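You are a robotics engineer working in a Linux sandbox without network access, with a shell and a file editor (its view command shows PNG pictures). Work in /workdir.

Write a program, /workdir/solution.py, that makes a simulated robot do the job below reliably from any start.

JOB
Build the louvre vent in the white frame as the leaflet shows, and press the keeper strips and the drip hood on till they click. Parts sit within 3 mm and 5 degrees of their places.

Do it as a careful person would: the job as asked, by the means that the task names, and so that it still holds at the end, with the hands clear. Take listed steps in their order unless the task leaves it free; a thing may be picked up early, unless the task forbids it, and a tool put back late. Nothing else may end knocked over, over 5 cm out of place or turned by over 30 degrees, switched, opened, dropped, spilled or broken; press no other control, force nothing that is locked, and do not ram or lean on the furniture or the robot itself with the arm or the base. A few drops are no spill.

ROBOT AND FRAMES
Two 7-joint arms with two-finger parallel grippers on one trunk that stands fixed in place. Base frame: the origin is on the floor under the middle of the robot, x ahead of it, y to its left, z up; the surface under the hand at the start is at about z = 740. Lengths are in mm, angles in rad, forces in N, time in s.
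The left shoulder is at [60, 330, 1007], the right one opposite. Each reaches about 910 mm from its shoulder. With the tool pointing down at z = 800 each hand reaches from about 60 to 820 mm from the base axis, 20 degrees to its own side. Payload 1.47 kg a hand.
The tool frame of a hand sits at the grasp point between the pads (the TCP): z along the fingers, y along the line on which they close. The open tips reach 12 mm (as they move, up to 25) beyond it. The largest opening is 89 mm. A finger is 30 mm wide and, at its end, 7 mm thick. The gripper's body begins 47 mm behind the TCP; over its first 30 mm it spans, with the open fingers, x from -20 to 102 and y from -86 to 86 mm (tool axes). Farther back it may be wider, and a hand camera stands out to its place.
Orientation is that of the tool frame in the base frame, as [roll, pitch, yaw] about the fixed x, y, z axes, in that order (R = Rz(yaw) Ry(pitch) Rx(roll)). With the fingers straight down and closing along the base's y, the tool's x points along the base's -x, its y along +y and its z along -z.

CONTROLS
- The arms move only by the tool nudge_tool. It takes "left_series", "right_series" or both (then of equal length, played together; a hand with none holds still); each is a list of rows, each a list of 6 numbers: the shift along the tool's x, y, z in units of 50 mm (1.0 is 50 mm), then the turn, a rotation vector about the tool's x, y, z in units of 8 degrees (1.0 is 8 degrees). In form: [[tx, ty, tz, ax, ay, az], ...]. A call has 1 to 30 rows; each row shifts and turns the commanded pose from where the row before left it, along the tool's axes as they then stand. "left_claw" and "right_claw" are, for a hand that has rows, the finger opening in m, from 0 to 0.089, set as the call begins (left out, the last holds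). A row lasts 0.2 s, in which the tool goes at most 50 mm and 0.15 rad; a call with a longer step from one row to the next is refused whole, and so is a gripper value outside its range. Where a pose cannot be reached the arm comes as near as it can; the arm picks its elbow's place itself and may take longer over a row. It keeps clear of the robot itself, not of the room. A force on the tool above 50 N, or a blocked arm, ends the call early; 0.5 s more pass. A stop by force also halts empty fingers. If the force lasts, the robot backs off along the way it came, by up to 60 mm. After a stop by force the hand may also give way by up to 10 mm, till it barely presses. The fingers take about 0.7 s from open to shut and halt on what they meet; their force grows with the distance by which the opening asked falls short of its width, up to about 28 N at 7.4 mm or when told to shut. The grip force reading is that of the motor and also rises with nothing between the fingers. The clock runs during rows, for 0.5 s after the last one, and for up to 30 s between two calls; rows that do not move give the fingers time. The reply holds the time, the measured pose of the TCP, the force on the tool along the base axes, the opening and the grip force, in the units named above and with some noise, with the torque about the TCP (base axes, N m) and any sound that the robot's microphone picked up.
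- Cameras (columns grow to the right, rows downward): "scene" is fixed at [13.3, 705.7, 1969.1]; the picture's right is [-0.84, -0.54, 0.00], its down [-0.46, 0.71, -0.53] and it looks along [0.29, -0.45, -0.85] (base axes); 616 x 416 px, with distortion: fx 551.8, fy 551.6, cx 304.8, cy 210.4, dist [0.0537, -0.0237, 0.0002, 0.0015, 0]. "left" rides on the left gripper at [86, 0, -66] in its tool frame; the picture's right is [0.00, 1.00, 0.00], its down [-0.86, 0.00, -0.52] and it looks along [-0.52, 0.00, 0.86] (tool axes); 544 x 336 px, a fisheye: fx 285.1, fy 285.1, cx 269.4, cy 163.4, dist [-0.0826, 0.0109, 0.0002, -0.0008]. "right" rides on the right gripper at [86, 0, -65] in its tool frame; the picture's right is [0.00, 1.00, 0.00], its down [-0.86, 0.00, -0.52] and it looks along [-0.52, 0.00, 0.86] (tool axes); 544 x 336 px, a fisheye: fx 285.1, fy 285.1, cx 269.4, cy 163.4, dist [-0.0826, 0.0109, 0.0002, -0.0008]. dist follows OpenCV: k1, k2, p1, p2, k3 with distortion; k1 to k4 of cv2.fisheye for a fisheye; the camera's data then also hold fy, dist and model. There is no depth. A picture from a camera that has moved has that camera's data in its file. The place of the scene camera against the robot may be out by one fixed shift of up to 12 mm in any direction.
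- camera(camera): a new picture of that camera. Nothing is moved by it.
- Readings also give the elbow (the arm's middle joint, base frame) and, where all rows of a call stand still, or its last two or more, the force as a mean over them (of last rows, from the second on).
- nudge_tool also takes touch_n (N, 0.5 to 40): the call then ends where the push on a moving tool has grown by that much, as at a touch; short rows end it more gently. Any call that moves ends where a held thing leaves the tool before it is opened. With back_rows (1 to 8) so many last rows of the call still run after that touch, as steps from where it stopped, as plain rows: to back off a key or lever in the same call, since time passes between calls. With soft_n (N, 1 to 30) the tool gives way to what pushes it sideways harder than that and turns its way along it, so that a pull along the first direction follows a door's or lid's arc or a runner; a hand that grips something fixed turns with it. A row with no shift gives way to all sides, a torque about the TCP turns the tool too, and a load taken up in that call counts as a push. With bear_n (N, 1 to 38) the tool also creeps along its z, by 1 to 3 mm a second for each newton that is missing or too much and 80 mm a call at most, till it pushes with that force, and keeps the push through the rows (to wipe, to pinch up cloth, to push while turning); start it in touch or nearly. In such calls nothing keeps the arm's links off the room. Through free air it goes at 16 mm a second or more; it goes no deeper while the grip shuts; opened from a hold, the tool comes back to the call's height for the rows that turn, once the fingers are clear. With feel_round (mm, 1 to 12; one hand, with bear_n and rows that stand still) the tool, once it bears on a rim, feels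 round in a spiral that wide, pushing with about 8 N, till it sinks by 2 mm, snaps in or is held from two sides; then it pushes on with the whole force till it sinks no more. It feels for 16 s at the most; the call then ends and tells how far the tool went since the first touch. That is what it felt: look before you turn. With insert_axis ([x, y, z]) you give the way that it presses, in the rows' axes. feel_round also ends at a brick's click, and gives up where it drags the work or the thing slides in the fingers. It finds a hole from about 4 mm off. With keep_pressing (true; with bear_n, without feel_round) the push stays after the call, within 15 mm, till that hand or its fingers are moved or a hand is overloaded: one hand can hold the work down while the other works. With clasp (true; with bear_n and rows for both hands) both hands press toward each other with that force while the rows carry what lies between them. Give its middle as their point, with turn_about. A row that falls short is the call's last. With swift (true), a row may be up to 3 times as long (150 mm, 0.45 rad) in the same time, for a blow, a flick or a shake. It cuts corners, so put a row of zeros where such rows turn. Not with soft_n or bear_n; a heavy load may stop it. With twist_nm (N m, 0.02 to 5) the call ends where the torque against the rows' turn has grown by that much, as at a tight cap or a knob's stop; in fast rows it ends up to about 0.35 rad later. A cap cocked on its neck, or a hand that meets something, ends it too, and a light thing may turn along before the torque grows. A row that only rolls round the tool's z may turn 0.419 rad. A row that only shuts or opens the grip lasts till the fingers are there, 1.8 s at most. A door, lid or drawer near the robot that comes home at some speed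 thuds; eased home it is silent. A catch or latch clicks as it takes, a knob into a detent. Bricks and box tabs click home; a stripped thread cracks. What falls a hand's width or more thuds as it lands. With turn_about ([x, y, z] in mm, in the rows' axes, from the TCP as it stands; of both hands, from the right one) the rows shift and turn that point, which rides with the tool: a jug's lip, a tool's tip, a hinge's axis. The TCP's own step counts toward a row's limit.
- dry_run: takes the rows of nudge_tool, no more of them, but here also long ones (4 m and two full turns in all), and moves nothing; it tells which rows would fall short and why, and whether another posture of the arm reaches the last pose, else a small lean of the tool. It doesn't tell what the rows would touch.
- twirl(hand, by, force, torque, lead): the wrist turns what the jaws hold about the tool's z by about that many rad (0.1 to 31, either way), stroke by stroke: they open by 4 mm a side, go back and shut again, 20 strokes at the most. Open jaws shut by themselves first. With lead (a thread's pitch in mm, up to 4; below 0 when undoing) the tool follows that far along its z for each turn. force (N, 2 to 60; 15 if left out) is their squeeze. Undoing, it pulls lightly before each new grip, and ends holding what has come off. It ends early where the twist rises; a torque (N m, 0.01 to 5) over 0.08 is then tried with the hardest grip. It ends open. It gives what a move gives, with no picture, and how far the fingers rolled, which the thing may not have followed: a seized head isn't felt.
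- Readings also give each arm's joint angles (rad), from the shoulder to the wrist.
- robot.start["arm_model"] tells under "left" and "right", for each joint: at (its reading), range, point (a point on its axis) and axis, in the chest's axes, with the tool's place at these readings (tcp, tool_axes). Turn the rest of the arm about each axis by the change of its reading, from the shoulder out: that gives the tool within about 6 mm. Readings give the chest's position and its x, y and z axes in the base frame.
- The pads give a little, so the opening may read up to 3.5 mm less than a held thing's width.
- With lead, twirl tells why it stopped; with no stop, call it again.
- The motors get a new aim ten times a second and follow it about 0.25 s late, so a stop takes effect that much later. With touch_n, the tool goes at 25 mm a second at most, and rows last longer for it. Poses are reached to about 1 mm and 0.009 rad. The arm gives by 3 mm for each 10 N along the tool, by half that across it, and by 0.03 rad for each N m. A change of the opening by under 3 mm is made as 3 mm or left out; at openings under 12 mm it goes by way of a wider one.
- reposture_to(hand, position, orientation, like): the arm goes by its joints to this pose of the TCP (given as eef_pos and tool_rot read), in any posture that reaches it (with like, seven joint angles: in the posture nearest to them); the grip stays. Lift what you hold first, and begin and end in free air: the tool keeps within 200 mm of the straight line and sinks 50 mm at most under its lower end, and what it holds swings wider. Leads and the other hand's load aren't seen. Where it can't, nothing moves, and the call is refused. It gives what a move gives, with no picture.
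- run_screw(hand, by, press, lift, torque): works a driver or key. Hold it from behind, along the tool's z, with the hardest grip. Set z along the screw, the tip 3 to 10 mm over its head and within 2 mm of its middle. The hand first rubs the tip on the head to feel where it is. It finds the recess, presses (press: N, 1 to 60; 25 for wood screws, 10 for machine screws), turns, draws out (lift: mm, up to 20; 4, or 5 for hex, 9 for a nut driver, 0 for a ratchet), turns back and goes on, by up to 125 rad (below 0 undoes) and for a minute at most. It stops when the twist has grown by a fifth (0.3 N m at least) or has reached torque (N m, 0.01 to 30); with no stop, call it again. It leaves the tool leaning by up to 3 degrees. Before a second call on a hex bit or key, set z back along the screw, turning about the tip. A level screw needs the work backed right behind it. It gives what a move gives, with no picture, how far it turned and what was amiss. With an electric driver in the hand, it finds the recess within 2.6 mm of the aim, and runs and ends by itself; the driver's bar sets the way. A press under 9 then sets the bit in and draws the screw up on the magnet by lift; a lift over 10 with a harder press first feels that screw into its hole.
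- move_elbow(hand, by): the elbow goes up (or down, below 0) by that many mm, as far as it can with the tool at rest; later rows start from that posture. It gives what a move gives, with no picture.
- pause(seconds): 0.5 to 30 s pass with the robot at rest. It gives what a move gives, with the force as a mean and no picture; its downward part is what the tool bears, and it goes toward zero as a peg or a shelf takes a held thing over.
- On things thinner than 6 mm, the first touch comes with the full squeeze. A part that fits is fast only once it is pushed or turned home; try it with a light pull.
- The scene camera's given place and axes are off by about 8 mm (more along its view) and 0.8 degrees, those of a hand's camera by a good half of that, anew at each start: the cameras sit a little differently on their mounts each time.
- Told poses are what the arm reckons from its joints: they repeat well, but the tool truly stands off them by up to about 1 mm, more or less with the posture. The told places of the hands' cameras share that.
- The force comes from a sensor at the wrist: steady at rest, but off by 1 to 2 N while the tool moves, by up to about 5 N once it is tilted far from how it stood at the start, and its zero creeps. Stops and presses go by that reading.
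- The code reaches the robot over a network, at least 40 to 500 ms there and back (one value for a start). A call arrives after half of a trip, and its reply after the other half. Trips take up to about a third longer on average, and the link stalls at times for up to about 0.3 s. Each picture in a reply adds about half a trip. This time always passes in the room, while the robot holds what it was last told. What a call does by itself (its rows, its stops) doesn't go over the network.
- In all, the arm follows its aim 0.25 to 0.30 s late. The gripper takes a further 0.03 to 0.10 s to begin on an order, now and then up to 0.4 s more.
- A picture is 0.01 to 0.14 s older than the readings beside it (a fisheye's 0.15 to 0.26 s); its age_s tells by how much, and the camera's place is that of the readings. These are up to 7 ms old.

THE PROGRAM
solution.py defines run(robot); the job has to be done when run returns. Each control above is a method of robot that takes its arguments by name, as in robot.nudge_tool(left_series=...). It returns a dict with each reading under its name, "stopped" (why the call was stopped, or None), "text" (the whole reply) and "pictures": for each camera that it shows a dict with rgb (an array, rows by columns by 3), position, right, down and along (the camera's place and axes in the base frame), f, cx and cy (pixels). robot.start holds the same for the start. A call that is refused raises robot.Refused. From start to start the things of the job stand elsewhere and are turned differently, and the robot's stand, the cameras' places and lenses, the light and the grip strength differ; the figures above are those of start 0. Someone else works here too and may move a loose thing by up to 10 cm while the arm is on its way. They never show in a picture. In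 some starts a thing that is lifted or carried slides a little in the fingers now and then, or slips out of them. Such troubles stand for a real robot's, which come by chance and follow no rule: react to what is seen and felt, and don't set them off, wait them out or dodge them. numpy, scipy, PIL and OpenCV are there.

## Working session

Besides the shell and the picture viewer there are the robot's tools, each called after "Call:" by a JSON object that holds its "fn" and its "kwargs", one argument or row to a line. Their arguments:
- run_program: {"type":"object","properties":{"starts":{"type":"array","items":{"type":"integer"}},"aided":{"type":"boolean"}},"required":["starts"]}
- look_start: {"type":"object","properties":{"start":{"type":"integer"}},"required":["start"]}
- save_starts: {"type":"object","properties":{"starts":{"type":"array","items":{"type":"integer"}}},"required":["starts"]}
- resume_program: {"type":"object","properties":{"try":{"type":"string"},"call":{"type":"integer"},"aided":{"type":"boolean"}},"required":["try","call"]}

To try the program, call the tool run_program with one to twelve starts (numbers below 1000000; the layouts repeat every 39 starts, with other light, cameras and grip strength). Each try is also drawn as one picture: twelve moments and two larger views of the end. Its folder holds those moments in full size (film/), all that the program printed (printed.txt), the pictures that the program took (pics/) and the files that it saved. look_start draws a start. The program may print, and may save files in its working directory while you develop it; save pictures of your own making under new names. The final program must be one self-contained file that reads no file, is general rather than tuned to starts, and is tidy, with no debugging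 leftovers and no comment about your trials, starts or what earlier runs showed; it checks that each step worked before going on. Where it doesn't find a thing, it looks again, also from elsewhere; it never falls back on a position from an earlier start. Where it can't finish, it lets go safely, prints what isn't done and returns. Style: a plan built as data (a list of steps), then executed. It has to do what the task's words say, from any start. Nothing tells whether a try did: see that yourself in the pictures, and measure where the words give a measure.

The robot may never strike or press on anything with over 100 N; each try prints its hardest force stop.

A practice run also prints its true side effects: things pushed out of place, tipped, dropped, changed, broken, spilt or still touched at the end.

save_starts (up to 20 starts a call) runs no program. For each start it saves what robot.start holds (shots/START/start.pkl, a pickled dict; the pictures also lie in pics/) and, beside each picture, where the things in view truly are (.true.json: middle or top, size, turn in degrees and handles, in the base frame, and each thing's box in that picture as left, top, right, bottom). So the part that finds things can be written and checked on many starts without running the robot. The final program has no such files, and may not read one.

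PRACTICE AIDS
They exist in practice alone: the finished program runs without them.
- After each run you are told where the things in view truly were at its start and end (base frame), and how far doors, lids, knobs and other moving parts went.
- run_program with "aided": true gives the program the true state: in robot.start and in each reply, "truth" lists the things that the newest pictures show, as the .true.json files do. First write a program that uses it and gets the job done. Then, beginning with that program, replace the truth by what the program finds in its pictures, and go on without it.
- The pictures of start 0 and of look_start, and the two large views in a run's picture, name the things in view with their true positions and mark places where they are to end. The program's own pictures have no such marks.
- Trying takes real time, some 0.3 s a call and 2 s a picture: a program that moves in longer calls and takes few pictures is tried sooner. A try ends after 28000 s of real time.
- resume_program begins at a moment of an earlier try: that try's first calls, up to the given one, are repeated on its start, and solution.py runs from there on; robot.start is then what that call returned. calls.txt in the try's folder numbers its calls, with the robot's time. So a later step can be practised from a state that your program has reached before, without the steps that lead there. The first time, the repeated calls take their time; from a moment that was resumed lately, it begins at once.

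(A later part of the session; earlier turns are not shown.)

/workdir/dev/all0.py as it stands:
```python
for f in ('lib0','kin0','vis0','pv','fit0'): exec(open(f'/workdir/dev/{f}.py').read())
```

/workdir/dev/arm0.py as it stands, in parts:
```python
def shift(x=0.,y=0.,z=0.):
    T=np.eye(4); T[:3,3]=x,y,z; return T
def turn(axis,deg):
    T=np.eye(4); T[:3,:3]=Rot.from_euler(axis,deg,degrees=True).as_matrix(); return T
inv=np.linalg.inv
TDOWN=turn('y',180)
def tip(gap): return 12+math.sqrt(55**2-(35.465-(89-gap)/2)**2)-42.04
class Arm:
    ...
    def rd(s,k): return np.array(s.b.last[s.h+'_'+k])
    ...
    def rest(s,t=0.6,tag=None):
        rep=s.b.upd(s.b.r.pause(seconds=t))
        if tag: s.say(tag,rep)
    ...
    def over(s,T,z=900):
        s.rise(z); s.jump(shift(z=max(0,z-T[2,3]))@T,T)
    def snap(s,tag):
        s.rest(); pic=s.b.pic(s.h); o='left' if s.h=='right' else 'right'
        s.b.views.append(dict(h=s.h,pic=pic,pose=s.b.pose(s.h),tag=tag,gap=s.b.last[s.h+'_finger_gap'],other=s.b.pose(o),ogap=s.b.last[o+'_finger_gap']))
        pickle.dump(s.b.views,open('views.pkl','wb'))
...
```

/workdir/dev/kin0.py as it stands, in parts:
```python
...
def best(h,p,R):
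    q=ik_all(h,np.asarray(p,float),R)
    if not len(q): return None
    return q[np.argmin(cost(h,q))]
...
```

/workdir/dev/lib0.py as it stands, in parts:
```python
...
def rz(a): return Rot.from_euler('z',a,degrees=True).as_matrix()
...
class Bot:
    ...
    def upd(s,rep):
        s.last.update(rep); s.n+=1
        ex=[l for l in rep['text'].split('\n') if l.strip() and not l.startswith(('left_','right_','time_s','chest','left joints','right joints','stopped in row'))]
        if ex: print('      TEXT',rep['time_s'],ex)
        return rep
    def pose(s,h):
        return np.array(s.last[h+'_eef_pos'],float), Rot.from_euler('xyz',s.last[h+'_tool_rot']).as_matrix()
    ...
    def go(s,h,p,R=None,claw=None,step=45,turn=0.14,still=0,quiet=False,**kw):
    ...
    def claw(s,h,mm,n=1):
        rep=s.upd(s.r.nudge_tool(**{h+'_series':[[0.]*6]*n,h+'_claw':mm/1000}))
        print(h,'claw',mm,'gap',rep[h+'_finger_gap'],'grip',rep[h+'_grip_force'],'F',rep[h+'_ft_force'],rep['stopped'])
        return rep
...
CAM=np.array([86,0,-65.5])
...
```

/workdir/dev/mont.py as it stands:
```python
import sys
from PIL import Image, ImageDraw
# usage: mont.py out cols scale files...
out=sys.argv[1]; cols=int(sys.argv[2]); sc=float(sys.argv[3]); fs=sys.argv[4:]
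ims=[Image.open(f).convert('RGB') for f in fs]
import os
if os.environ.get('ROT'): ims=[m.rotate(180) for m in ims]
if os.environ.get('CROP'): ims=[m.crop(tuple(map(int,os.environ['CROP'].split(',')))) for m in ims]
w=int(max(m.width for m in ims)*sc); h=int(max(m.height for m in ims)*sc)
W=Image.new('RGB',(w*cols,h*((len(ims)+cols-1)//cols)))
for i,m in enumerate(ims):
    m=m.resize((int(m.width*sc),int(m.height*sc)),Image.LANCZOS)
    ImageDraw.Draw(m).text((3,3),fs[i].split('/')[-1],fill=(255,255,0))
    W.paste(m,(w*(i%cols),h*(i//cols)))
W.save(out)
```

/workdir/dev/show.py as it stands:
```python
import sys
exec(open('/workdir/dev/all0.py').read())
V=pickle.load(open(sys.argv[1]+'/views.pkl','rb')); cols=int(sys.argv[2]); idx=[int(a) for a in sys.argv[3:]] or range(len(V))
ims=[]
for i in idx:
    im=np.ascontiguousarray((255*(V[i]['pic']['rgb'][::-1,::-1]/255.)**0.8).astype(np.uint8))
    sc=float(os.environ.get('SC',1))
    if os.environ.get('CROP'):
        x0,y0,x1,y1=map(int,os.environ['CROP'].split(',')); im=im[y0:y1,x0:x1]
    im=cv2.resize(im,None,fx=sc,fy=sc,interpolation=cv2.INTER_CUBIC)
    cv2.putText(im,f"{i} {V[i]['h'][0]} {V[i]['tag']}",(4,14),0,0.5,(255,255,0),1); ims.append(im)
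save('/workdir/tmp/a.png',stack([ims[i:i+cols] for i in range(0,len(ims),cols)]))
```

```bash
cd /workdir; cat > dev/e10.py <<'E'
def truth(b,h,name):
    rep=b.r.camera(camera=h); t=rep['truth']
    t=t['things'] if isinstance(t,dict) else t
    return [x for x in t if x['name']==name]
def run(robot):
    b=Bot(robot); L=Arm(b,'left'); R=Arm(b,'right')
    R.over(shift(690,-260,900)@TDOWN)
    for pre,roll,pitch,ask in [(7,0,0,22),(7,0,0,22),(12,0,0,22),(12,0,0,22),(18,0,0,22),(18,0,0,22),(1,0,45,22),(1,0,45,22),(1,0,58,22),(1,0,58,22),(1,5,0,19),(1,5,0,19),(1,10,0,17),(1,10,0,17),(1,18,0,14),(1,18,0,14),(1,25,0,12),(1,25,0,12)]:
        t=truth(b,'right','drip hood')[0]
        if t['centre'][2]!=747: print('flipped',t); break
        P=shift(*t['centre'][:2],740)@turn('z',t['yaw']); fl=0 if P[0,0]>0 else 180
        a=math.radians(roll); op=31 if roll==0 else 30
        G=shift(0,-12.5-3+op/2*math.cos(a),(op/2+6)*math.sin(a))@turn('x',roll)@turn('z',fl)@shift(0,0,15*math.sin(math.radians(pitch)))@turn('y',-pitch)@shift(0,0,tip(op))@TDOWN
        A=P@G
        if roll>12: A=A@shift(y=0)
        R.over(A,860)
        R.go(shift(z=18)@A,claw=op,still=2); R.go(shift(z=-4)@A,touch_n=2.5,step=3); z=R.pose[2,3]
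        if roll:
            R.go(shift(z=z-R.aim[2,3]-((op-ask-3)/2*math.sin(a)))@P@shift(y=-(op-ask-3)/2*math.cos(a)*0)@inv(P)@R.aim,claw=ask+6,still=2)
        R.go(shift(z=-pre)@R.aim,still=2); F=R.rd('ft_force'); z1=R.pose[2,3]; R.claw(ask,tag=None); g=R.rd('finger_gap'),R.rd('grip_force'); z2=R.pose[2,3]
        R.go(shift(z=5+z2-R.aim[2,3])@R.aim,step=5); R.rest(); out=[(float(R.rd('finger_gap')),float(R.rd('grip_force')))]
        if R.rd('grip_force')>5:
            for i in range(2): R.rest(10); out.append((float(R.rd('finger_gap')),float(R.rd('grip_force'))))
            R.snap((pre,roll,pitch))
        print(pre,roll,pitch,'touch %.1f %.1f %.1f'%(z-A[2,3],z1-z,z2-z),F,g[0],g[1],'->',out)
        R.go(shift(z=-10)@R.aim,touch_n=2.5,step=3); R.claw(31,tag=None)
        R.go(shift(z=30)@A); R.rest()
E
cat dev/lib0.py dev/kin0.py dev/arm0.py dev/e10.py > solution.py
```

```text
(no output)
```

Call:
{"fn": "run_program", "kwargs": {
  "starts": [1,6],
  "aided": true
}}

```text
start 1: the program ran to its end; ended at 601 s after 290 calls; force stops 0; side effects: none; picture: runs/019_start1/film.png
truly, at the start (base frame, mm): insect screen middle [520.0, -265.0, 748.0], turned 67.0 degrees; black slat comb middle [531.0, -26.0, 767.0], turned -90.0 degrees; black slat comb middle [531.0, -78.0, 767.0], turned -90.0 degrees; louvre slat middle [431.0, 405.0, 764.0], turned -90.0 degrees; louvre slat middle [461.0, 405.0, 764.0], turned -90.0 degrees; louvre slat middle [491.0, 405.0, 764.0], turned -90.0 degrees; louvre slat middle [521.0, 405.0, 764.0], turned -90.0 degrees; louvre slat middle [551.0, 405.0, 764.0], turned -90.0 degrees; louvre slat middle [581.0, 405.0, 764.0], turned -90.0 degrees; louvre slat middle [611.0, 405.0, 764.0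], turned -90.0 degrees; white keeper strip middle [660.0, 409.0, 746.0], turned 6.0 degrees; white keeper strip middle [767.0, 430.0, 746.0], turned -23.0 degrees; drip hood middle [746.0, -222.0, 747.0], turned 14.0 degrees; label middle [579.0, 665.0, 815.0], turned -90.0 degrees
truly, at the end (base frame, mm): insect screen middle [522.0, -265.0, 748.0], turned 66.0 degrees; black slat comb middle [531.0, -26.0, 767.0], turned -90.0 degrees; black slat comb middle [531.0, -78.0, 767.0], turned -90.0 degrees; louvre slat middle [431.0, 405.0, 764.0], turned -90.0 degrees; louvre slat middle [461.0, 405.0, 764.0], turned -90.0 degrees; louvre slat middle [491.0, 405.0, 764.0], turned -90.0 degrees; louvre slat middle [521.0, 405.0, 764.0], turned -90.0 degrees; louvre slat middle [551.0, 405.0, 764.0], turned -90.0 degrees; louvre slat middle [581.0, 405.0, 764.0], turned -90.0 degrees; louvre slat middle [611.0, 405.0, 764.0], turned -90.0 degrees; white keeper strip middle [660.0, 409.0, 746.0], turned 6.0 degrees; white keeper strip middle [767.0, 430.0, 746.0], turned -23.0 degrees; drip hood middle [725.0, -183.0, 747.0], turned 14.0 degrees; leaflet middle [840.0, 58.0, 873.0], turned -89.0 degrees; tongued end channel middle [700.0, -547.0, 783.0], turned 86.0 degrees; mullion cap middle [861.0, -535.0, 747.0], turned -92.0 degrees
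7 0 0 touch 0.3 -0.2 0.5 [-4.1 -0.1  9.9] 24.4 17.8 -> [(24.4, 16.6), (24.4, 16.8), (19.2, 3.6)]
7 0 0 touch 0.3 -0.1 0.4 [-5.4 -0.7 10.2] 24.8 18.5 -> [(24.4, 17.6), (24.4, 17.0), (24.4, 17.7)]
12 0 0 touch 0.3 -0.2 0.5 [-6.8 -1.5 17.1] 24.8 18.1 -> [(22.4, 0.2)]
12 0 0 touch 0.0 -0.3 0.5 [-3.  -0.8 15.1] 25.2 16.7 -> [(25.2, 16.6), (25.2, 16.5), (25.2, 16.1)]
18 0 0 touch 0.2 -0.1 0.0 [-10.8  -2.1  25.4] 24.8 15.5 -> [(24.8, 14.6), (24.4, 14.5), (24.4, 14.2)]
18 0 0 touch 0.0 -0.7 0.4 [-7.5 -0.3 24. ] 24.8 17.7 -> [(24.4, 17.7), (24.4, 17.6), (24.4, 17.1)]
1 0 45 touch 0.1 0.0 0.2 [ 0.2 -0.4  2.4] 24.8 18.9 -> [(24.8, 18.6), (24.8, 18.5), (24.8, 18.2)]
1 0 45 touch 0.2 -0.1 0.1 [ 0.2 -0.3  2.5] 24.8 17.9 -> [(24.8, 18.2), (24.8, 18.2), (24.8, 17.6)]
1 0 58 touch 21.7 0.3 0.6 [ 0.6 -0.2  4.5] 22.0 0.0 -> [(22.0, 0.2)]
1 0 58 touch 21.4 1.1 1.4 [-0.1 -0.6  4.7] 22.0 0.1 -> [(22.0, 0.1)]
1 5 0 touch 0.2 -0.1 1.2 [ 0.2 -0.6  2.7] 21.2 17.4 -> [(17.9, 8.9), (17.9, 8.5), (17.9, 8.5)]
1 5 0 touch 0.0 0.0 1.6 [ 0.4 -0.4  2.7] 20.8 15.6 -> [(19.2, 0.0)]
1 10 0 touch 0.2 -0.4 -0.4 [-0.6 -0.2  4. ] 20.4 16.9 -> [(16.4, 0.0)]
1 10 0 touch 0.1 -0.5 -0.2 [-0.9 -0.5  4.1] 20.0 16.5 -> [(16.8, 0.1)]
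1 18 0 touch -0.1 -1.3 -1.7 [ 0.9 -1.3  3.4] 17.9 17.5 -> [(17.2, 15.0), (17.2, 15.1), (17.2, 15.4)]
1 18 0 touch -0.1 -1.4 -1.6 [-1.1 -0.7  4.1] 17.9 18.5 -> [(16.8, 16.2), (16.8, 15.3), (16.8, 15.9)]
1 25 0 touch 0.1 -2.7 -2.6 [-0.5 -0.8  3.6] 16.0 18.2 -> [(16.0, 18.4), (16.0, 17.9), (15.6, 18.1)]
1 25 0 touch -0.0 -2.3 -2.2 [ 1.2 -1.2  3.3] 16.0 16.3 -> [(16.0, 16.7), (16.0, 16.3), (15.6, 16.5)]

start 6: the program ran to its end; ended at 591 s after 282 calls; force stops 2, the hardest at 50 N; side effects: none; picture: runs/019_start6/film.png
truly, at the start (base frame, mm): insect screen middle [439.0, -287.0, 748.0], turned 32.0 degrees; black slat comb middle [526.0, -51.0, 763.0], turned 93.0 degrees; black slat comb middle [481.0, -128.0, 767.0], turned -90.0 degrees; louvre slat middle [381.0, 355.0, 764.0], turned -90.0 degrees; louvre slat middle [411.0, 355.0, 764.0], turned -90.0 degrees; louvre slat middle [441.0, 355.0, 764.0], turned -90.0 degrees; louvre slat middle [471.0, 355.0, 764.0], turned -90.0 degrees; louvre slat middle [501.0, 355.0, 764.0], turned -90.0 degrees; louvre slat middle [531.0, 355.0, 764.0], turned -90.0 degrees; louvre slat middle [561.0, 355.0, 764.0], turned -90.0 degrees; white keeper strip middle [614.0, 413.0, 746.0], turned 4.0 degrees; white keeper strip middle [767.0, 414.0, 746.0], turned -165.0 degrees; drip hood middle [714.0, -279.0, 747.0], turned 141.0 degrees; leaflet middle [841.0, 23.0, 873.0], turned -104.0 degrees
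truly, at the end (base frame, mm): insect screen middle [439.0, -287.0, 748.0], turned 32.0 degrees; black slat comb middle [526.0, -51.0, 763.0], turned 93.0 degrees; black slat comb middle [481.0, -128.0, 767.0], turned -90.0 degrees; louvre slat middle [381.0, 355.0, 764.0], turned -90.0 degrees; louvre slat middle [411.0, 355.0, 764.0], turned -90.0 degrees; louvre slat middle [441.0, 355.0, 764.0], turned -90.0 degrees; louvre slat middle [471.0, 355.0, 764.0], turned -90.0 degrees; louvre slat middle [501.0, 355.0, 764.0], turned -90.0 degrees; louvre slat middle [531.0, 355.0, 764.0], turned -90.0 degrees; louvre slat middle [561.0, 355.0, 764.0], turned -90.0 degrees; white keeper strip middle [614.0, 413.0, 746.0], turned 4.0 degrees; white keeper strip middle [767.0, 414.0, 746.0], turned -165.0 degrees; drip hood middle [679.0, -314.0, 747.0], turned 141.0 degrees; tongued end channel middle [650.0, -596.0, 783.0], turned 86.0 degrees; mullion cap middle [811.0, -585.0, 747.0], turned -92.0 degrees; leaflet middle [841.0, 23.0, 873.0], turned -104.0 degrees
 N']
      TEXT 492.6 ['stops so far: 2, the hardest at 50 N']
      TEXT 494.0 ['stops so far: 2, the hardest at 50 N']
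1 18 0 touch 0.6 -2.0 -1.9 [0.  0.1 3.6] 18.0 17.9 -> [(17.2, 15.7), (17.2, 15.7), (17.2, 15.5)]
      TEXT 496.0 ['stops so far: 2, the hardest at 50 N']
      TEXT 497.2 ['stops so far: 2, the hardest at 50 N']
      TEXT 499.1 ['stops so far: 2, the hardest at 50 N']
      TEXT 500.5 ['stops so far: 2, the hardest at 50 N']
      TEXT 502.4 ['stops so far: 2, the hardest at 50 N']
      TEXT 504.6 ['stops so far: 2, the hardest at 50 N']
      TEXT 506.3 ['stops so far: 2, the hardest at 50 N']
      TEXT 508.8 ['stops so far: 2, the hardest at 50 N']
      TEXT 510.8 ['stops so far: 2, the hardest at 50 N']
      TEXT 512.3 ['stops so far: 2, the hardest at 50 N']
      TEXT 513.5 ['stops so far: 2, the hardest at 50 N']
      TEXT 514.8 ['stops so far: 2, the hardest at 50 N']
      TEXT 516.2 ['stops so far: 2, the hardest at 50 N']
      TEXT 527.1 ['stops so far: 2, the hardest at 50 N']
      TEXT 537.9 ['stops so far: 2, the hardest at 50 N']
      TEXT 539.3 ['stops so far: 2, the hardest at 50 N']
1 25 0 touch 0.7 -2.7 -2.9 [0.5 0.6 3.4] 16.3 17.2 -> [(16.3, 16.3), (16.3, 16.8), (16.3, 16.6)]
      TEXT 541.5 ['stops so far: 2, the hardest at 50 N']
      TEXT 542.8 ['stops so far: 2, the hardest at 50 N']
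      TEXT 544.6 ['stops so far: 2, the hardest at 50 N']
      TEXT 546.0 ['stops so far: 2, the hardest at 50 N']
      TEXT 548.6 ['stops so far: 2, the hardest at 50 N']
      TEXT 549.7 ['stops so far: 2, the hardest at 50 N']
      TEXT 551.4 ['stops so far: 2, the hardest at 50 N']
      TEXT 554.0 ['stops so far: 2, the hardest at 50 N']
      TEXT 555.4 ['stops so far: 2, the hardest at 50 N']
      TEXT 556.9 ['stops so far: 2, the hardest at 50 N']
      TEXT 558.2 ['stops so far: 2, the hardest at 50 N']
      TEXT 559.5 ['stops so far: 2, the hardest at 50 N']
      TEXT 561.0 ['stops so far: 2, the hardest at 50 N']
      TEXT 571.8 ['stops so far: 2, the hardest at 50 N']
      TEXT 582.6 ['stops so far: 2, the hardest at 50 N']
      TEXT 584.0 ['stops so far: 2, the hardest at 50 N']
1 25 0 touch 0.9 -2.7 -3.0 [0.  1.2 3.8] 16.3 17.2 -> [(16.3, 16.7), (16.3, 16.6), (16.3, 16.7)]
      TEXT 586.1 ['stops so far: 2, the hardest at 50 N']
      TEXT 587.4 ['stops so far: 2, the hardest at 50 N']
      TEXT 589.2 ['stops so far: 2, the hardest at 50 N']
      TEXT 590.7 ['stops so far: 2, the hardest at 50 N']
```

```bash
cd /workdir; sed -i "s/'right joints','stopped in row'/'right joints','stopped in row','stops so far'/" dev/lib0.py; grep -v "stops so far: [0-9], the hardest at 50 N'\]$" runs/019_start6/printed.txt | cut -c1-200; SC=1.6 CROP=170,0,380,336 python3 dev/show.py runs/019_start1 4 3 5 7 8 9 10 11
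```

```text
7 0 0 touch 0.3 -0.1 0.2 [-4.4 -0.3 10.1] 24.5 18.7 -> [(24.5, 18.3), (21.9, 0.1), (21.9, 0.0)]
7 0 0 touch 0.2 -0.1 0.4 [-5.2 -0.3 10.7] 24.5 16.9 -> [(24.5, 17.6), (24.5, 17.4), (19.6, 3.8)]
12 0 0 touch 0.5 -0.4 -0.2 [-2.2  0.7 12.7] 24.5 17.8 -> [(20.1, 4.3)]
12 0 0 touch 0.1 -0.1 0.4 [-7.5 -0.6 17.3] 24.5 17.6 -> [(19.6, 4.1)]
18 0 0 touch 0.3 0.0 0.0 [-11.1  -2.1  24.8] 24.8 17.8 -> [(20.4, 5.3), (20.4, 5.8), (20.4, 5.5)]
18 0 0 touch 0.3 -0.3 0.2 [-0.1 -0.4  0.9] 24.5 17.8 -> [(20.1, 5.8), (20.1, 5.7), (20.1, 4.9)]
1 0 45 touch 2.2 -0.1 0.1 [-1.3 -0.1  2.3] 24.8 18.7 -> [(24.8, 18.6), (24.8, 18.0), (24.8, 17.9)]
1 0 45 touch 2.3 0.0 0.2 [-1.5  0.2  2.3] 24.8 16.5 -> [(24.8, 17.2), (24.8, 16.6), (24.8, 16.1)]
1 0 58 touch 20.3 0.2 0.3 [-2.4  0.   4.9] 21.9 0.0 -> [(21.9, 0.1)]
1 0 58 touch 21.6 -0.3 -0.1 [-1.3 -0.1  1.6] 21.9 0.0 -> [(21.9, 0.1)]
1 5 0 touch 0.1 -0.1 1.7 [-0.3 -0.2  2.5] 21.2 16.3 -> [(18.4, 0.3)]
1 5 0 touch 0.0 0.0 1.3 [ 0.1 -0.2  2.5] 21.6 17.8 -> [(18.9, 0.1)]
1 10 0 touch 0.3 -0.4 0.4 [0.  0.3 2.7] 19.6 16.1 -> [(16.3, 0.0)]
1 10 0 touch 0.2 -0.5 -0.3 [-0.3  0.1  3.7] 20.4 16.6 -> [(16.8, 0.1)]
1 18 0 touch 0.6 -1.9 -1.8 [-0.1  0.7  3.8] 18.0 17.6 -> [(17.2, 15.3), (17.2, 15.4), (16.8, 15.6)]
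1 18 0 touch 0.6 -2.0 -1.9 [0.  0.1 3.6] 18.0 17.9 -> [(17.2, 15.7), (17.2, 15.7), (17.2, 15.5)]
1 25 0 touch 0.7 -2.7 -2.9 [0.5 0.6 3.4] 16.3 17.2 -> [(16.3, 16.3), (16.3, 16.8), (16.3, 16.6)]
1 25 0 touch 0.9 -2.7 -3.0 [0.  1.2 3.8] 16.3 17.2 -> [(16.3, 16.7), (16.3, 16.6), (16.3, 16.7)]
```

View /workdir/tmp/a.png

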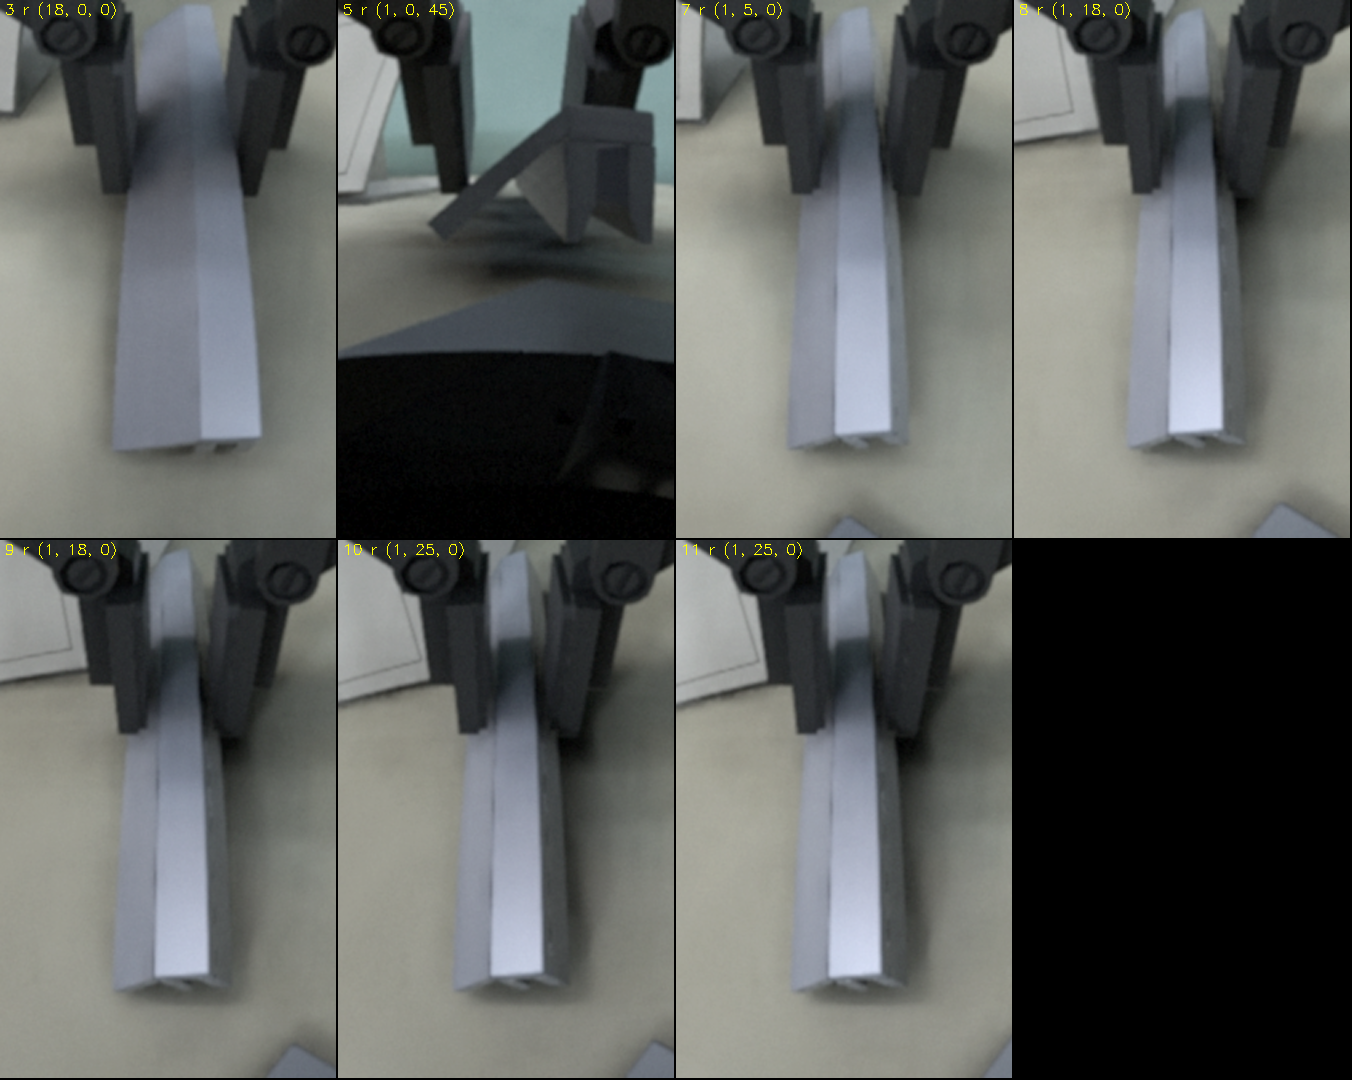

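```bash
cd /workdir; cat > dev/e11.py <<'E'
def truth(b,h,name):
    rep=b.r.camera(camera=h); t=rep['truth']
    t=t['things'] if isinstance(t,dict) else t
    return [x for x in t if x['name']==name]
def run(robot):
    b=Bot(robot); L=Arm(b,'left'); R=Arm(b,'right')
    R.over(shift(350,-350,1000)@TDOWN)
    L.over(shift(540,300,1100)@TDOWN)
    S=sorted(truth(b,'left','louvre slat'),key=lambda t:-t['centre'][0])
    x0=np.median([t['centre'][0] for t in S]); y0=np.median([t['centre'][1] for t in S])
    FR=shift(x0+44.5,y0-270,740); G=shift(z=38-14+tip(3))@TDOWN
    def near(p): return min(truth(b,'left','louvre slat'),key=lambda t:np.linalg.norm(np.array(t['centre'])-p))
    def inhand(tag):
        L.rest(); c=(L.pose@inv(G)@shift(z=19))[:3,3]; t=near(c); d=L.pose[:3,:3].T@(t['centre']-c)
        if abs(d).max()>1.5 or L.rd('grip_force')<5 or L.rd('finger_gap')<1: print('  ',i,tag,'t',b.last['time_s'],'d',d,t['centre'],t['yaw'],t['tilt'],t['size'],L.rd('finger_gap'))
        return L.rd('finger_gap')>1
    for i in range(12):
        x=x0+90-30*(i%7)
        A=shift(x,y0,745)@turn('z',90)@G
        L.over(A,880); L.go(shift(z=20)@A,claw=14,still=2)
        t=near(np.array([x,y0,764]))
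        if abs(t['centre'][1]-y0)>1.5: print('  ',i,'moved',t['centre'],t['yaw'],t['tilt'])
        if abs(t['centre'][0]-x)>3: print('  ',i,'not there'); continue
        A=shift(x,t['centre'][1],745)@turn('z',90)@G
        L.go(shift(z=20)@A); L.go(A,step=8); L.claw(0,tag=None)
        if not inhand('shut'): continue
        L.go(shift(z=45)@A,step=10)
        if not inhand('up'): continue
        M=FR@shift(0,0,59.9)@turn('y',-35)@turn('z',90)@shift(z=15)@G
        L.over(M,850)
        if not inhand('carried'): continue
        L.go(M)
        if not inhand('down'): continue
        L.over(A,850)
        if not inhand('back'): continue
        L.go(shift(z=25)@A); L.go(A,touch_n=4,step=5); L.claw(14,tag=None)
E
cat dev/lib0.py dev/kin0.py dev/arm0.py dev/e11.py > solution.py
```

```text
(no output)
```

Call:
{"fn": "run_program", "kwargs": {
  "starts": [1,3,5,8],
  "aided": true
}}

```text
start 1: the program ran to its end; ended at 363 s after 302 calls; force stops 0; side effects: none; picture: runs/020_start1/film.png
truly, at the start (base frame, mm): insect screen middle [520.0, -265.0, 748.0], turned 67.0 degrees; black slat comb middle [531.0, -26.0, 767.0], turned -90.0 degrees; black slat comb middle [531.0, -78.0, 767.0], turned -90.0 degrees; louvre slat middle [431.0, 405.0, 764.0], turned -90.0 degrees; louvre slat middle [461.0, 405.0, 764.0], turned -90.0 degrees; louvre slat middle [491.0, 405.0, 764.0], turned -90.0 degrees; louvre slat middle [521.0, 405.0, 764.0], turned -90.0 degrees; louvre slat middle [551.0, 405.0, 764.0], turned -90.0 degrees; louvre slat middle [581.0, 405.0, 764.0], turned -90.0 degrees; louvre slat middle [611.0, 405.0, 764.0], turned -90.0 degrees; white keeper strip middle [660.0, 409.0, 746.0], turned 6.0 degrees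; white keeper strip middle [767.0, 430.0, 746.0], turned -23.0 degrees; drip hood middle [746.0, -222.0, 747.0], turned 14.0 degrees; label middle [579.0, 665.0, 815.0], turned -90.0 degrees
truly, at the end (base frame, mm): insect screen middle [520.0, -265.0, 748.0], turned 67.0 degrees; black slat comb middle [531.0, -26.0, 767.0], turned -90.0 degrees; black slat comb middle [531.0, -78.0, 767.0], turned -90.0 degrees; louvre slat middle [432.0, 405.0, 764.0], turned -90.0 degrees; louvre slat middle [461.0, 405.0, 764.0], turned -90.0 degrees; louvre slat middle [492.0, 406.0, 764.0], turned -90.0 degrees; louvre slat middle [521.0, 405.0, 764.0], turned -90.0 degrees; louvre slat middle [552.0, 406.0, 764.0], turned -90.0 degrees; louvre slat middle [580.0, 405.0, 764.0], turned -90.0 degrees; louvre slat middle [611.0, 405.0, 764.0], turned -90.0 degrees; white keeper strip middle [660.0, 409.0, 746.0], turned 6.0 degrees; white keeper strip middle [767.0, 430.0, 746.0], turned -23.0 degrees; drip hood middle [746.0, -222.0, 747.0], turned 14.0 degrees; label feeder middle [617.0, 665.0, 777.0], turned -90.0 degrees; mailer right inner wall middle [521.0, 797.0, 741.0], turned to 0.0 degrees (shut 90.0, open 0.0)
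truly, parts that move: mailer right inner wall turns from 90 (shut) to 0 (open) degrees: 0 at the start, 0 to 0 on the way, 0 at the end

start 3: the program ran to its end; ended at 418 s after 302 calls; force stops 0; side effects: none; picture: runs/020_start3/film.png
truly, at the start (base frame, mm): insect screen middle [468.0, -431.0, 748.0], turned -168.0 degrees; black slat comb middle [481.0, -176.0, 767.0], turned -90.0 degrees; black slat comb middle [689.0, -276.0, 763.0], turned -100.0 degrees; louvre slat middle [381.0, 255.0, 764.0], turned -90.0 degrees; louvre slat middle [411.0, 255.0, 764.0], turned -90.0 degrees; louvre slat middle [441.0, 255.0, 764.0], turned -90.0 degrees; louvre slat middle [471.0, 255.0, 764.0], turned -90.0 degrees; louvre slat middle [501.0, 255.0, 764.0], turned -90.0 degrees; louvre slat middle [531.0, 255.0, 764.0], turned -90.0 degrees; louvre slat middle [561.0, 255.0, 764.0], turned -90.0 degrees; white keeper strip middle [634.0, 250.0, 746.0], turned 3.0 degrees; white keeper strip middle [768.0, 356.0, 746.0], turned 155.0 degrees; drip hood middle [801.0, -333.0, 747.0], turned 2.0 degrees; label middle [529.0, 515.0, 815.0], turned -90.0 degrees
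truly, at the end (base frame, mm): insect screen middle [468.0, -431.0, 748.0], turned -168.0 degrees; black slat comb middle [481.0, -176.0, 767.0], turned -90.0 degrees; black slat comb middle [689.0, -276.0, 763.0], turned -100.0 degrees; louvre slat middle [381.0, 256.0, 764.0], turned -90.0 degrees; louvre slat middle [410.0, 255.0, 764.0], turned -90.0 degrees; louvre slat middle [441.0, 255.0, 764.0], turned -90.0 degrees; louvre slat middle [470.0, 255.0, 764.0], turned -90.0 degrees; louvre slat middle [500.0, 256.0, 764.0], turned -90.0 degrees; louvre slat middle [532.0, 255.0, 764.0], turned -90.0 degrees; louvre slat middle [561.0, 256.0, 764.0], turned -90.0 degrees; white keeper strip middle [634.0, 250.0, 746.0], turned 3.0 degrees; white keeper strip middle [768.0, 356.0, 746.0], turned 155.0 degrees; drip hood middle [801.0, -333.0, 747.0], turned 2.0 degrees; label feeder middle [567.0, 515.0, 777.0], turned -90.0 degrees; mailer right inner wall middle [471.0, 647.0, 741.0], turned to 0.0 degrees (shut 90.0, open 0.0); mailer right wall top middle [471.0, 679.0, 741.0], turned to 0.0 degrees (shut 90.0, open 0.0)
truly, parts that move: mailer right inner wall turns from 90 (shut) to 0 (open) degrees: 0 at the start, 0 to 0 on the way, 0 at the end; mailer right wall top turns from 90 (shut) to 0 (open) degrees: 0 at the start, 0 to 0 on the way, 0 at the end

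start 5: the program ran to its end; ended at 374 s after 302 calls; force stops 0; side effects: none; picture: runs/020_start5/film.png
truly, at the start (base frame, mm): insect screen middle [573.0, -287.0, 748.0], turned -179.0 degrees; black slat comb middle [481.0, -76.0, 767.0], turned -90.0 degrees; black slat comb middle [481.0, -128.0, 767.0], turned -90.0 degrees; louvre slat middle [381.0, 355.0, 764.0], turned -90.0 degrees; louvre slat middle [411.0, 355.0, 764.0], turned -90.0 degrees; louvre slat middle [441.0, 355.0, 764.0], turned -90.0 degrees; louvre slat middle [471.0, 355.0, 764.0], turned -90.0 degrees; louvre slat middle [501.0, 355.0, 764.0], turned -90.0 degrees; louvre slat middle [531.0, 355.0, 764.0], turned -90.0 degrees; louvre slat middle [561.0, 355.0, 764.0], turned -90.0 degrees; white keeper strip middle [610.0, 384.0, 746.0], turned 5.0 degrees; white keeper strip middle [789.0, 375.0, 746.0], turned 179.0 degrees; drip hood middle [689.0, -172.0, 747.0], turned 95.0 degrees; leaflet middle [852.0, -24.0, 873.0], turned -88.0 degrees
truly, at the end (base frame, mm): insect screen middle [573.0, -287.0, 748.0], turned -179.0 degrees; black slat comb middle [481.0, -76.0, 767.0], turned -90.0 degrees; black slat comb middle [481.0, -128.0, 767.0], turned -90.0 degrees; louvre slat middle [382.0, 355.0, 764.0], turned -90.0 degrees; louvre slat middle [412.0, 355.0, 764.0], turned -90.0 degrees; louvre slat middle [441.0, 356.0, 764.0], turned -90.0 degrees; louvre slat middle [471.0, 355.0, 764.0], turned -90.0 degrees; louvre slat middle [501.0, 356.0, 764.0], turned -90.0 degrees; louvre slat middle [531.0, 356.0, 764.0], turned -90.0 degrees; louvre slat middle [561.0, 355.0, 764.0], turned -90.0 degrees; white keeper strip middle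 [610.0, 384.0, 746.0], turned 5.0 degrees; white keeper strip middle [789.0, 375.0, 746.0], turned 179.0 degrees; drip hood middle [689.0, -172.0, 747.0], turned 95.0 degrees; label feeder middle [567.0, 615.0, 777.0], turned -90.0 degrees; mailer right inner wall middle [471.0, 747.0, 741.0], turned to 0.0 degrees (shut 90.0, open 0.0); mailer right wall top middle [471.0, 779.0, 741.0], turned to 0.0 degrees (shut 90.0, open 0.0)
truly, parts that move: mailer right inner wall turns from 90 (shut) to 0 (open) degrees: 0 at the start, 0 to 0 on the way, 0 at the end; mailer right wall top turns from 90 (shut) to 0 (open) degrees: 0 at the start, 0 to 0 on the way, 0 at the end

start 8: the program ran to its end; ended at 334 s after 289 calls; force stops 0; side effects: none; picture: runs/020_start8/film.png
truly, at the start (base frame, mm): insect screen middle [518.0, -367.0, 748.0], turned 85.0 degrees; black slat comb middle [481.0, -176.0, 767.0], turned -90.0 degrees; black slat comb middle [481.0, -228.0, 767.0], turned -90.0 degrees; louvre slat middle [381.0, 255.0, 764.0], turned -90.0 degrees; louvre slat middle [411.0, 255.0, 764.0], turned -90.0 degrees; louvre slat middle [441.0, 255.0, 764.0], turned -90.0 degrees; louvre slat middle [471.0, 255.0, 764.0], turned -90.0 degrees; louvre slat middle [501.0, 255.0, 764.0], turned -90.0 degrees; louvre slat middle [531.0, 255.0, 764.0], turned -90.0 degrees; louvre slat middle [561.0, 255.0, 764.0], turned -90.0 degrees; white keeper strip middle [619.0, 256.0, 746.0], turned 3.0 degrees; white keeper strip middle [690.0, 304.0, 746.0], turned -7.0 degrees; drip hood middle [781.0, -325.0, 747.0], turned -2.0 degrees; label middle [529.0, 515.0, 815.0], turned -90.0 degrees; label feeder middle [567.0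, 515.0, 777.0], turned -90.0 degrees
truly, at the end (base frame, mm): insect screen middle [518.0, -367.0, 748.0], turned 85.0 degrees; black slat comb middle [481.0, -176.0, 767.0], turned -90.0 degrees; black slat comb middle [481.0, -228.0, 767.0], turned -90.0 degrees; louvre slat middle [381.0, 255.0, 764.0], turned -90.0 degrees; louvre slat middle [411.0, 255.0, 764.0], turned -90.0 degrees; louvre slat middle [442.0, 255.0, 764.0], turned -90.0 degrees; louvre slat middle [472.0, 256.0, 764.0], turned -90.0 degrees; louvre slat middle [500.0, 255.0, 764.0], turned -90.0 degrees; louvre slat middle [531.0, 255.0, 764.0], turned -90.0 degrees; louvre slat middle [562.0, 255.0, 764.0], turned -90.0 degrees; white keeper strip middle [619.0, 256.0, 746.0], turned 3.0 degrees; white keeper strip middle [690.0, 304.0, 746.0], turned -7.0 degrees; drip hood middle [781.0, -325.0, 747.0], turned -2.0 degrees; label middle [529.0, 515.0, 815.0], turned -90.0 degrees; label feeder middle [567.0, 515.0, 777.0], turned -90.0 degrees; mailer right inner wall middle [471.0, 647.0, 741.0], turned to 0.0 degrees (shut 90.0, open 0.0)
truly, parts that move: mailer right inner wall turns from 90 (shut) to 0 (open) degrees: 0 at the start, 0 to 0 on the way, 0 at the end
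   0 back t 40.3 d [-0.23 -0.44  5.46] [562.0, 255.0, 815.0] -90.0 0 [188.0, 3.0, 38.0] 2.6
   3 carried t 117.5 d [-0.49  0.63  3.11] [497.0, -15.0, 825.0] -90.0 35 [188.0, 3.0, 38.0] 2.6
   3 down t 119.9 d [-0.49  0.63  3.11] [497.0, -15.0, 825.0] -90.0 35 [188.0, 3.0, 38.0] 2.6
   3 back t 124.0 d [-0.2   0.33  5.76] [471.0, 255.0, 815.0] -90.0 0 [188.0, 3.0, 38.0] 2.6
   5 up t 167.4 d [-0.4   0.11 40.76] [411.0, 255.0, 764.0] -90.0 0 [188.0, 3.0, 38.0] 0.0
   7 carried t 212.7 d [ 0.02 -0.07  2.16] [497.0, -15.0, 826.0] -90.0 35 [188.0, 3.0, 38.0] 2.6
   7 down t 215.1 d [ 0.02 -0.07  2.16] [497.0, -15.0, 826.0] -90.0 35 [188.0, 3.0, 38.0] 2.6
   7 back t 219.3 d [-0.    0.19  2.16] [561.0, 255.0, 818.0] -90.0 0 [188.0, 3.0, 38.0] 2.6
   10 carried t 295.9 d [-0.75  0.06  4.18] [498.0, -14.0, 824.0] -90.0 35 [188.0, 3.0, 38.0] 2.6
   10 down t 298.3 d [0.35 0.   4.1 ] [498.0, -15.0, 824.0] -90.0 35 [188.0, 3.0, 38.0] 2.6
   10 back t 302.4 d [-0.   -0.02  3.36] [471.0, 255.0, 817.0] -90.0 0 [188.0, 3.0, 38.0] 2.6
```

```bash
cd /workdir; ROT=1 python3 dev/mont.py tmp/a.png 5 0.6 $(for s in 0 2 4 7 9 11 13 15 18 20 22 24 26 29 30 32 33 34 36 38; do echo shots/$s/pics/000_right.png; done)
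```

```text
(no output)
```

View /workdir/tmp/a.png

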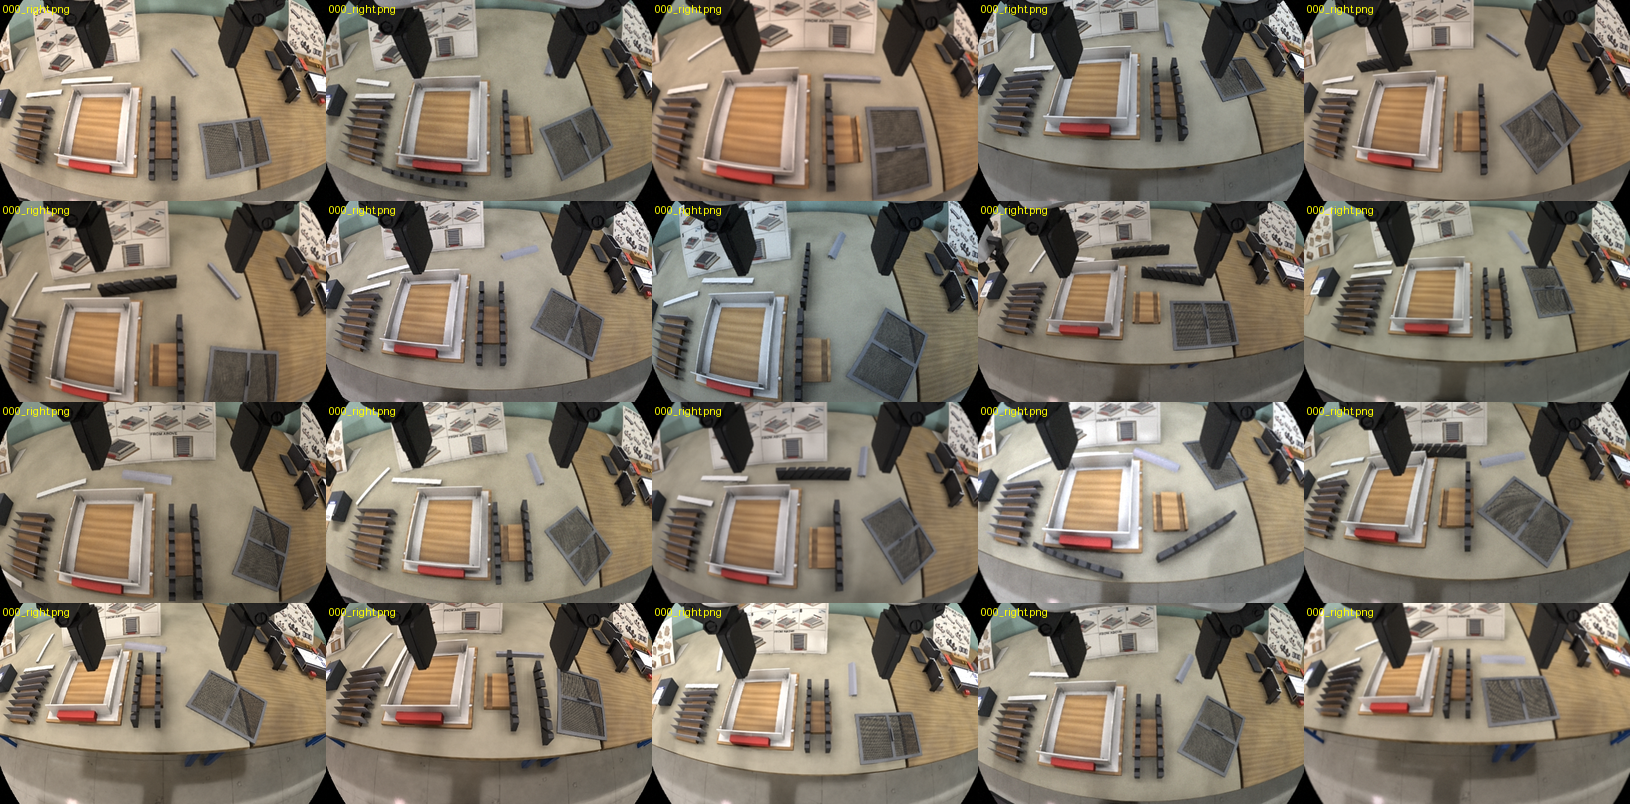

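```bash
cd /workdir; cat > dev/e12.py <<'E'
def run(robot):
    b=Bot(robot); A={h:Arm(b,h) for h in ('left','right')}; things={}
    def shot(a,tag):
        a.rest(); rep=b.r.camera(camera=a.h); t=rep['truth']; t=t['things'] if isinstance(t,dict) else t
        for x in t: things[x['name'],tuple(x['centre'])]=x
        b.views.append(dict(h=a.h,pic=rep['pictures'][a.h],pose=b.pose(a.h),tag=tag,gap=b.last[a.h+'_finger_gap']))
    def cam(pos,az,fwd):
        T=turn('z',az)@turn('y',31-fwd)@TDOWN; T[:3,3]=np.array(pos)-T[:3,:3]@CAM; return T
    park={'left':shift(300,560,1080)@turn('z',-40)@TDOWN,'right':shift(300,-560,1080)@turn('z',40)@TDOWN}
    def jump(a,T):
        if best(a.h,T[:3,3],T[:3,:3]) is None: print('noik',a.h,T[:3,3]); return False
        try: a.jump(T); return True
        except robot.Refused as e: print('refused',a.h,T[:3,3],e)
    jump(A['right'],park['right'])
    for h,ys in (('left',(430,170)),('right',(-100,-380))):
        a=A[h]
        for y in ys:
            for x,f in ((430,12),(590,28)):
                if jump(a,cam((x,y,1140),0 if abs(y)<200 else -20*np.sign(y),f)): shot(a,'survey')
        if h=='left':
            S=[t['centre'] for t in things.values() if t['name']=='louvre slat']; F=np.array([np.median([s[0] for s in S])+44.5,np.median([s[1] for s in S])-270,770])
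        s=1 if h=='left' else -1
        for az,fwd,d in ((0,20,290),(-s*50,35,290),(-s*100,30,290),(s*45,25,290),(-s*80,50,300),(-s*150,5,290)):
            al=rz(az)@np.array([math.sin(math.radians(fwd)),0,-math.cos(math.radians(fwd))])
            T=cam(F-al*d,az,fwd+6)
            if jump(a,T): shot(a,'calib')
        jump(a,park[h])
    pickle.dump(b.views,open('views.pkl','wb')); pickle.dump(list(things.values()),open('things.pkl','wb'))
E
cat dev/lib0.py dev/kin0.py dev/arm0.py dev/e12.py > solution.py
```

```text
(no output)
```

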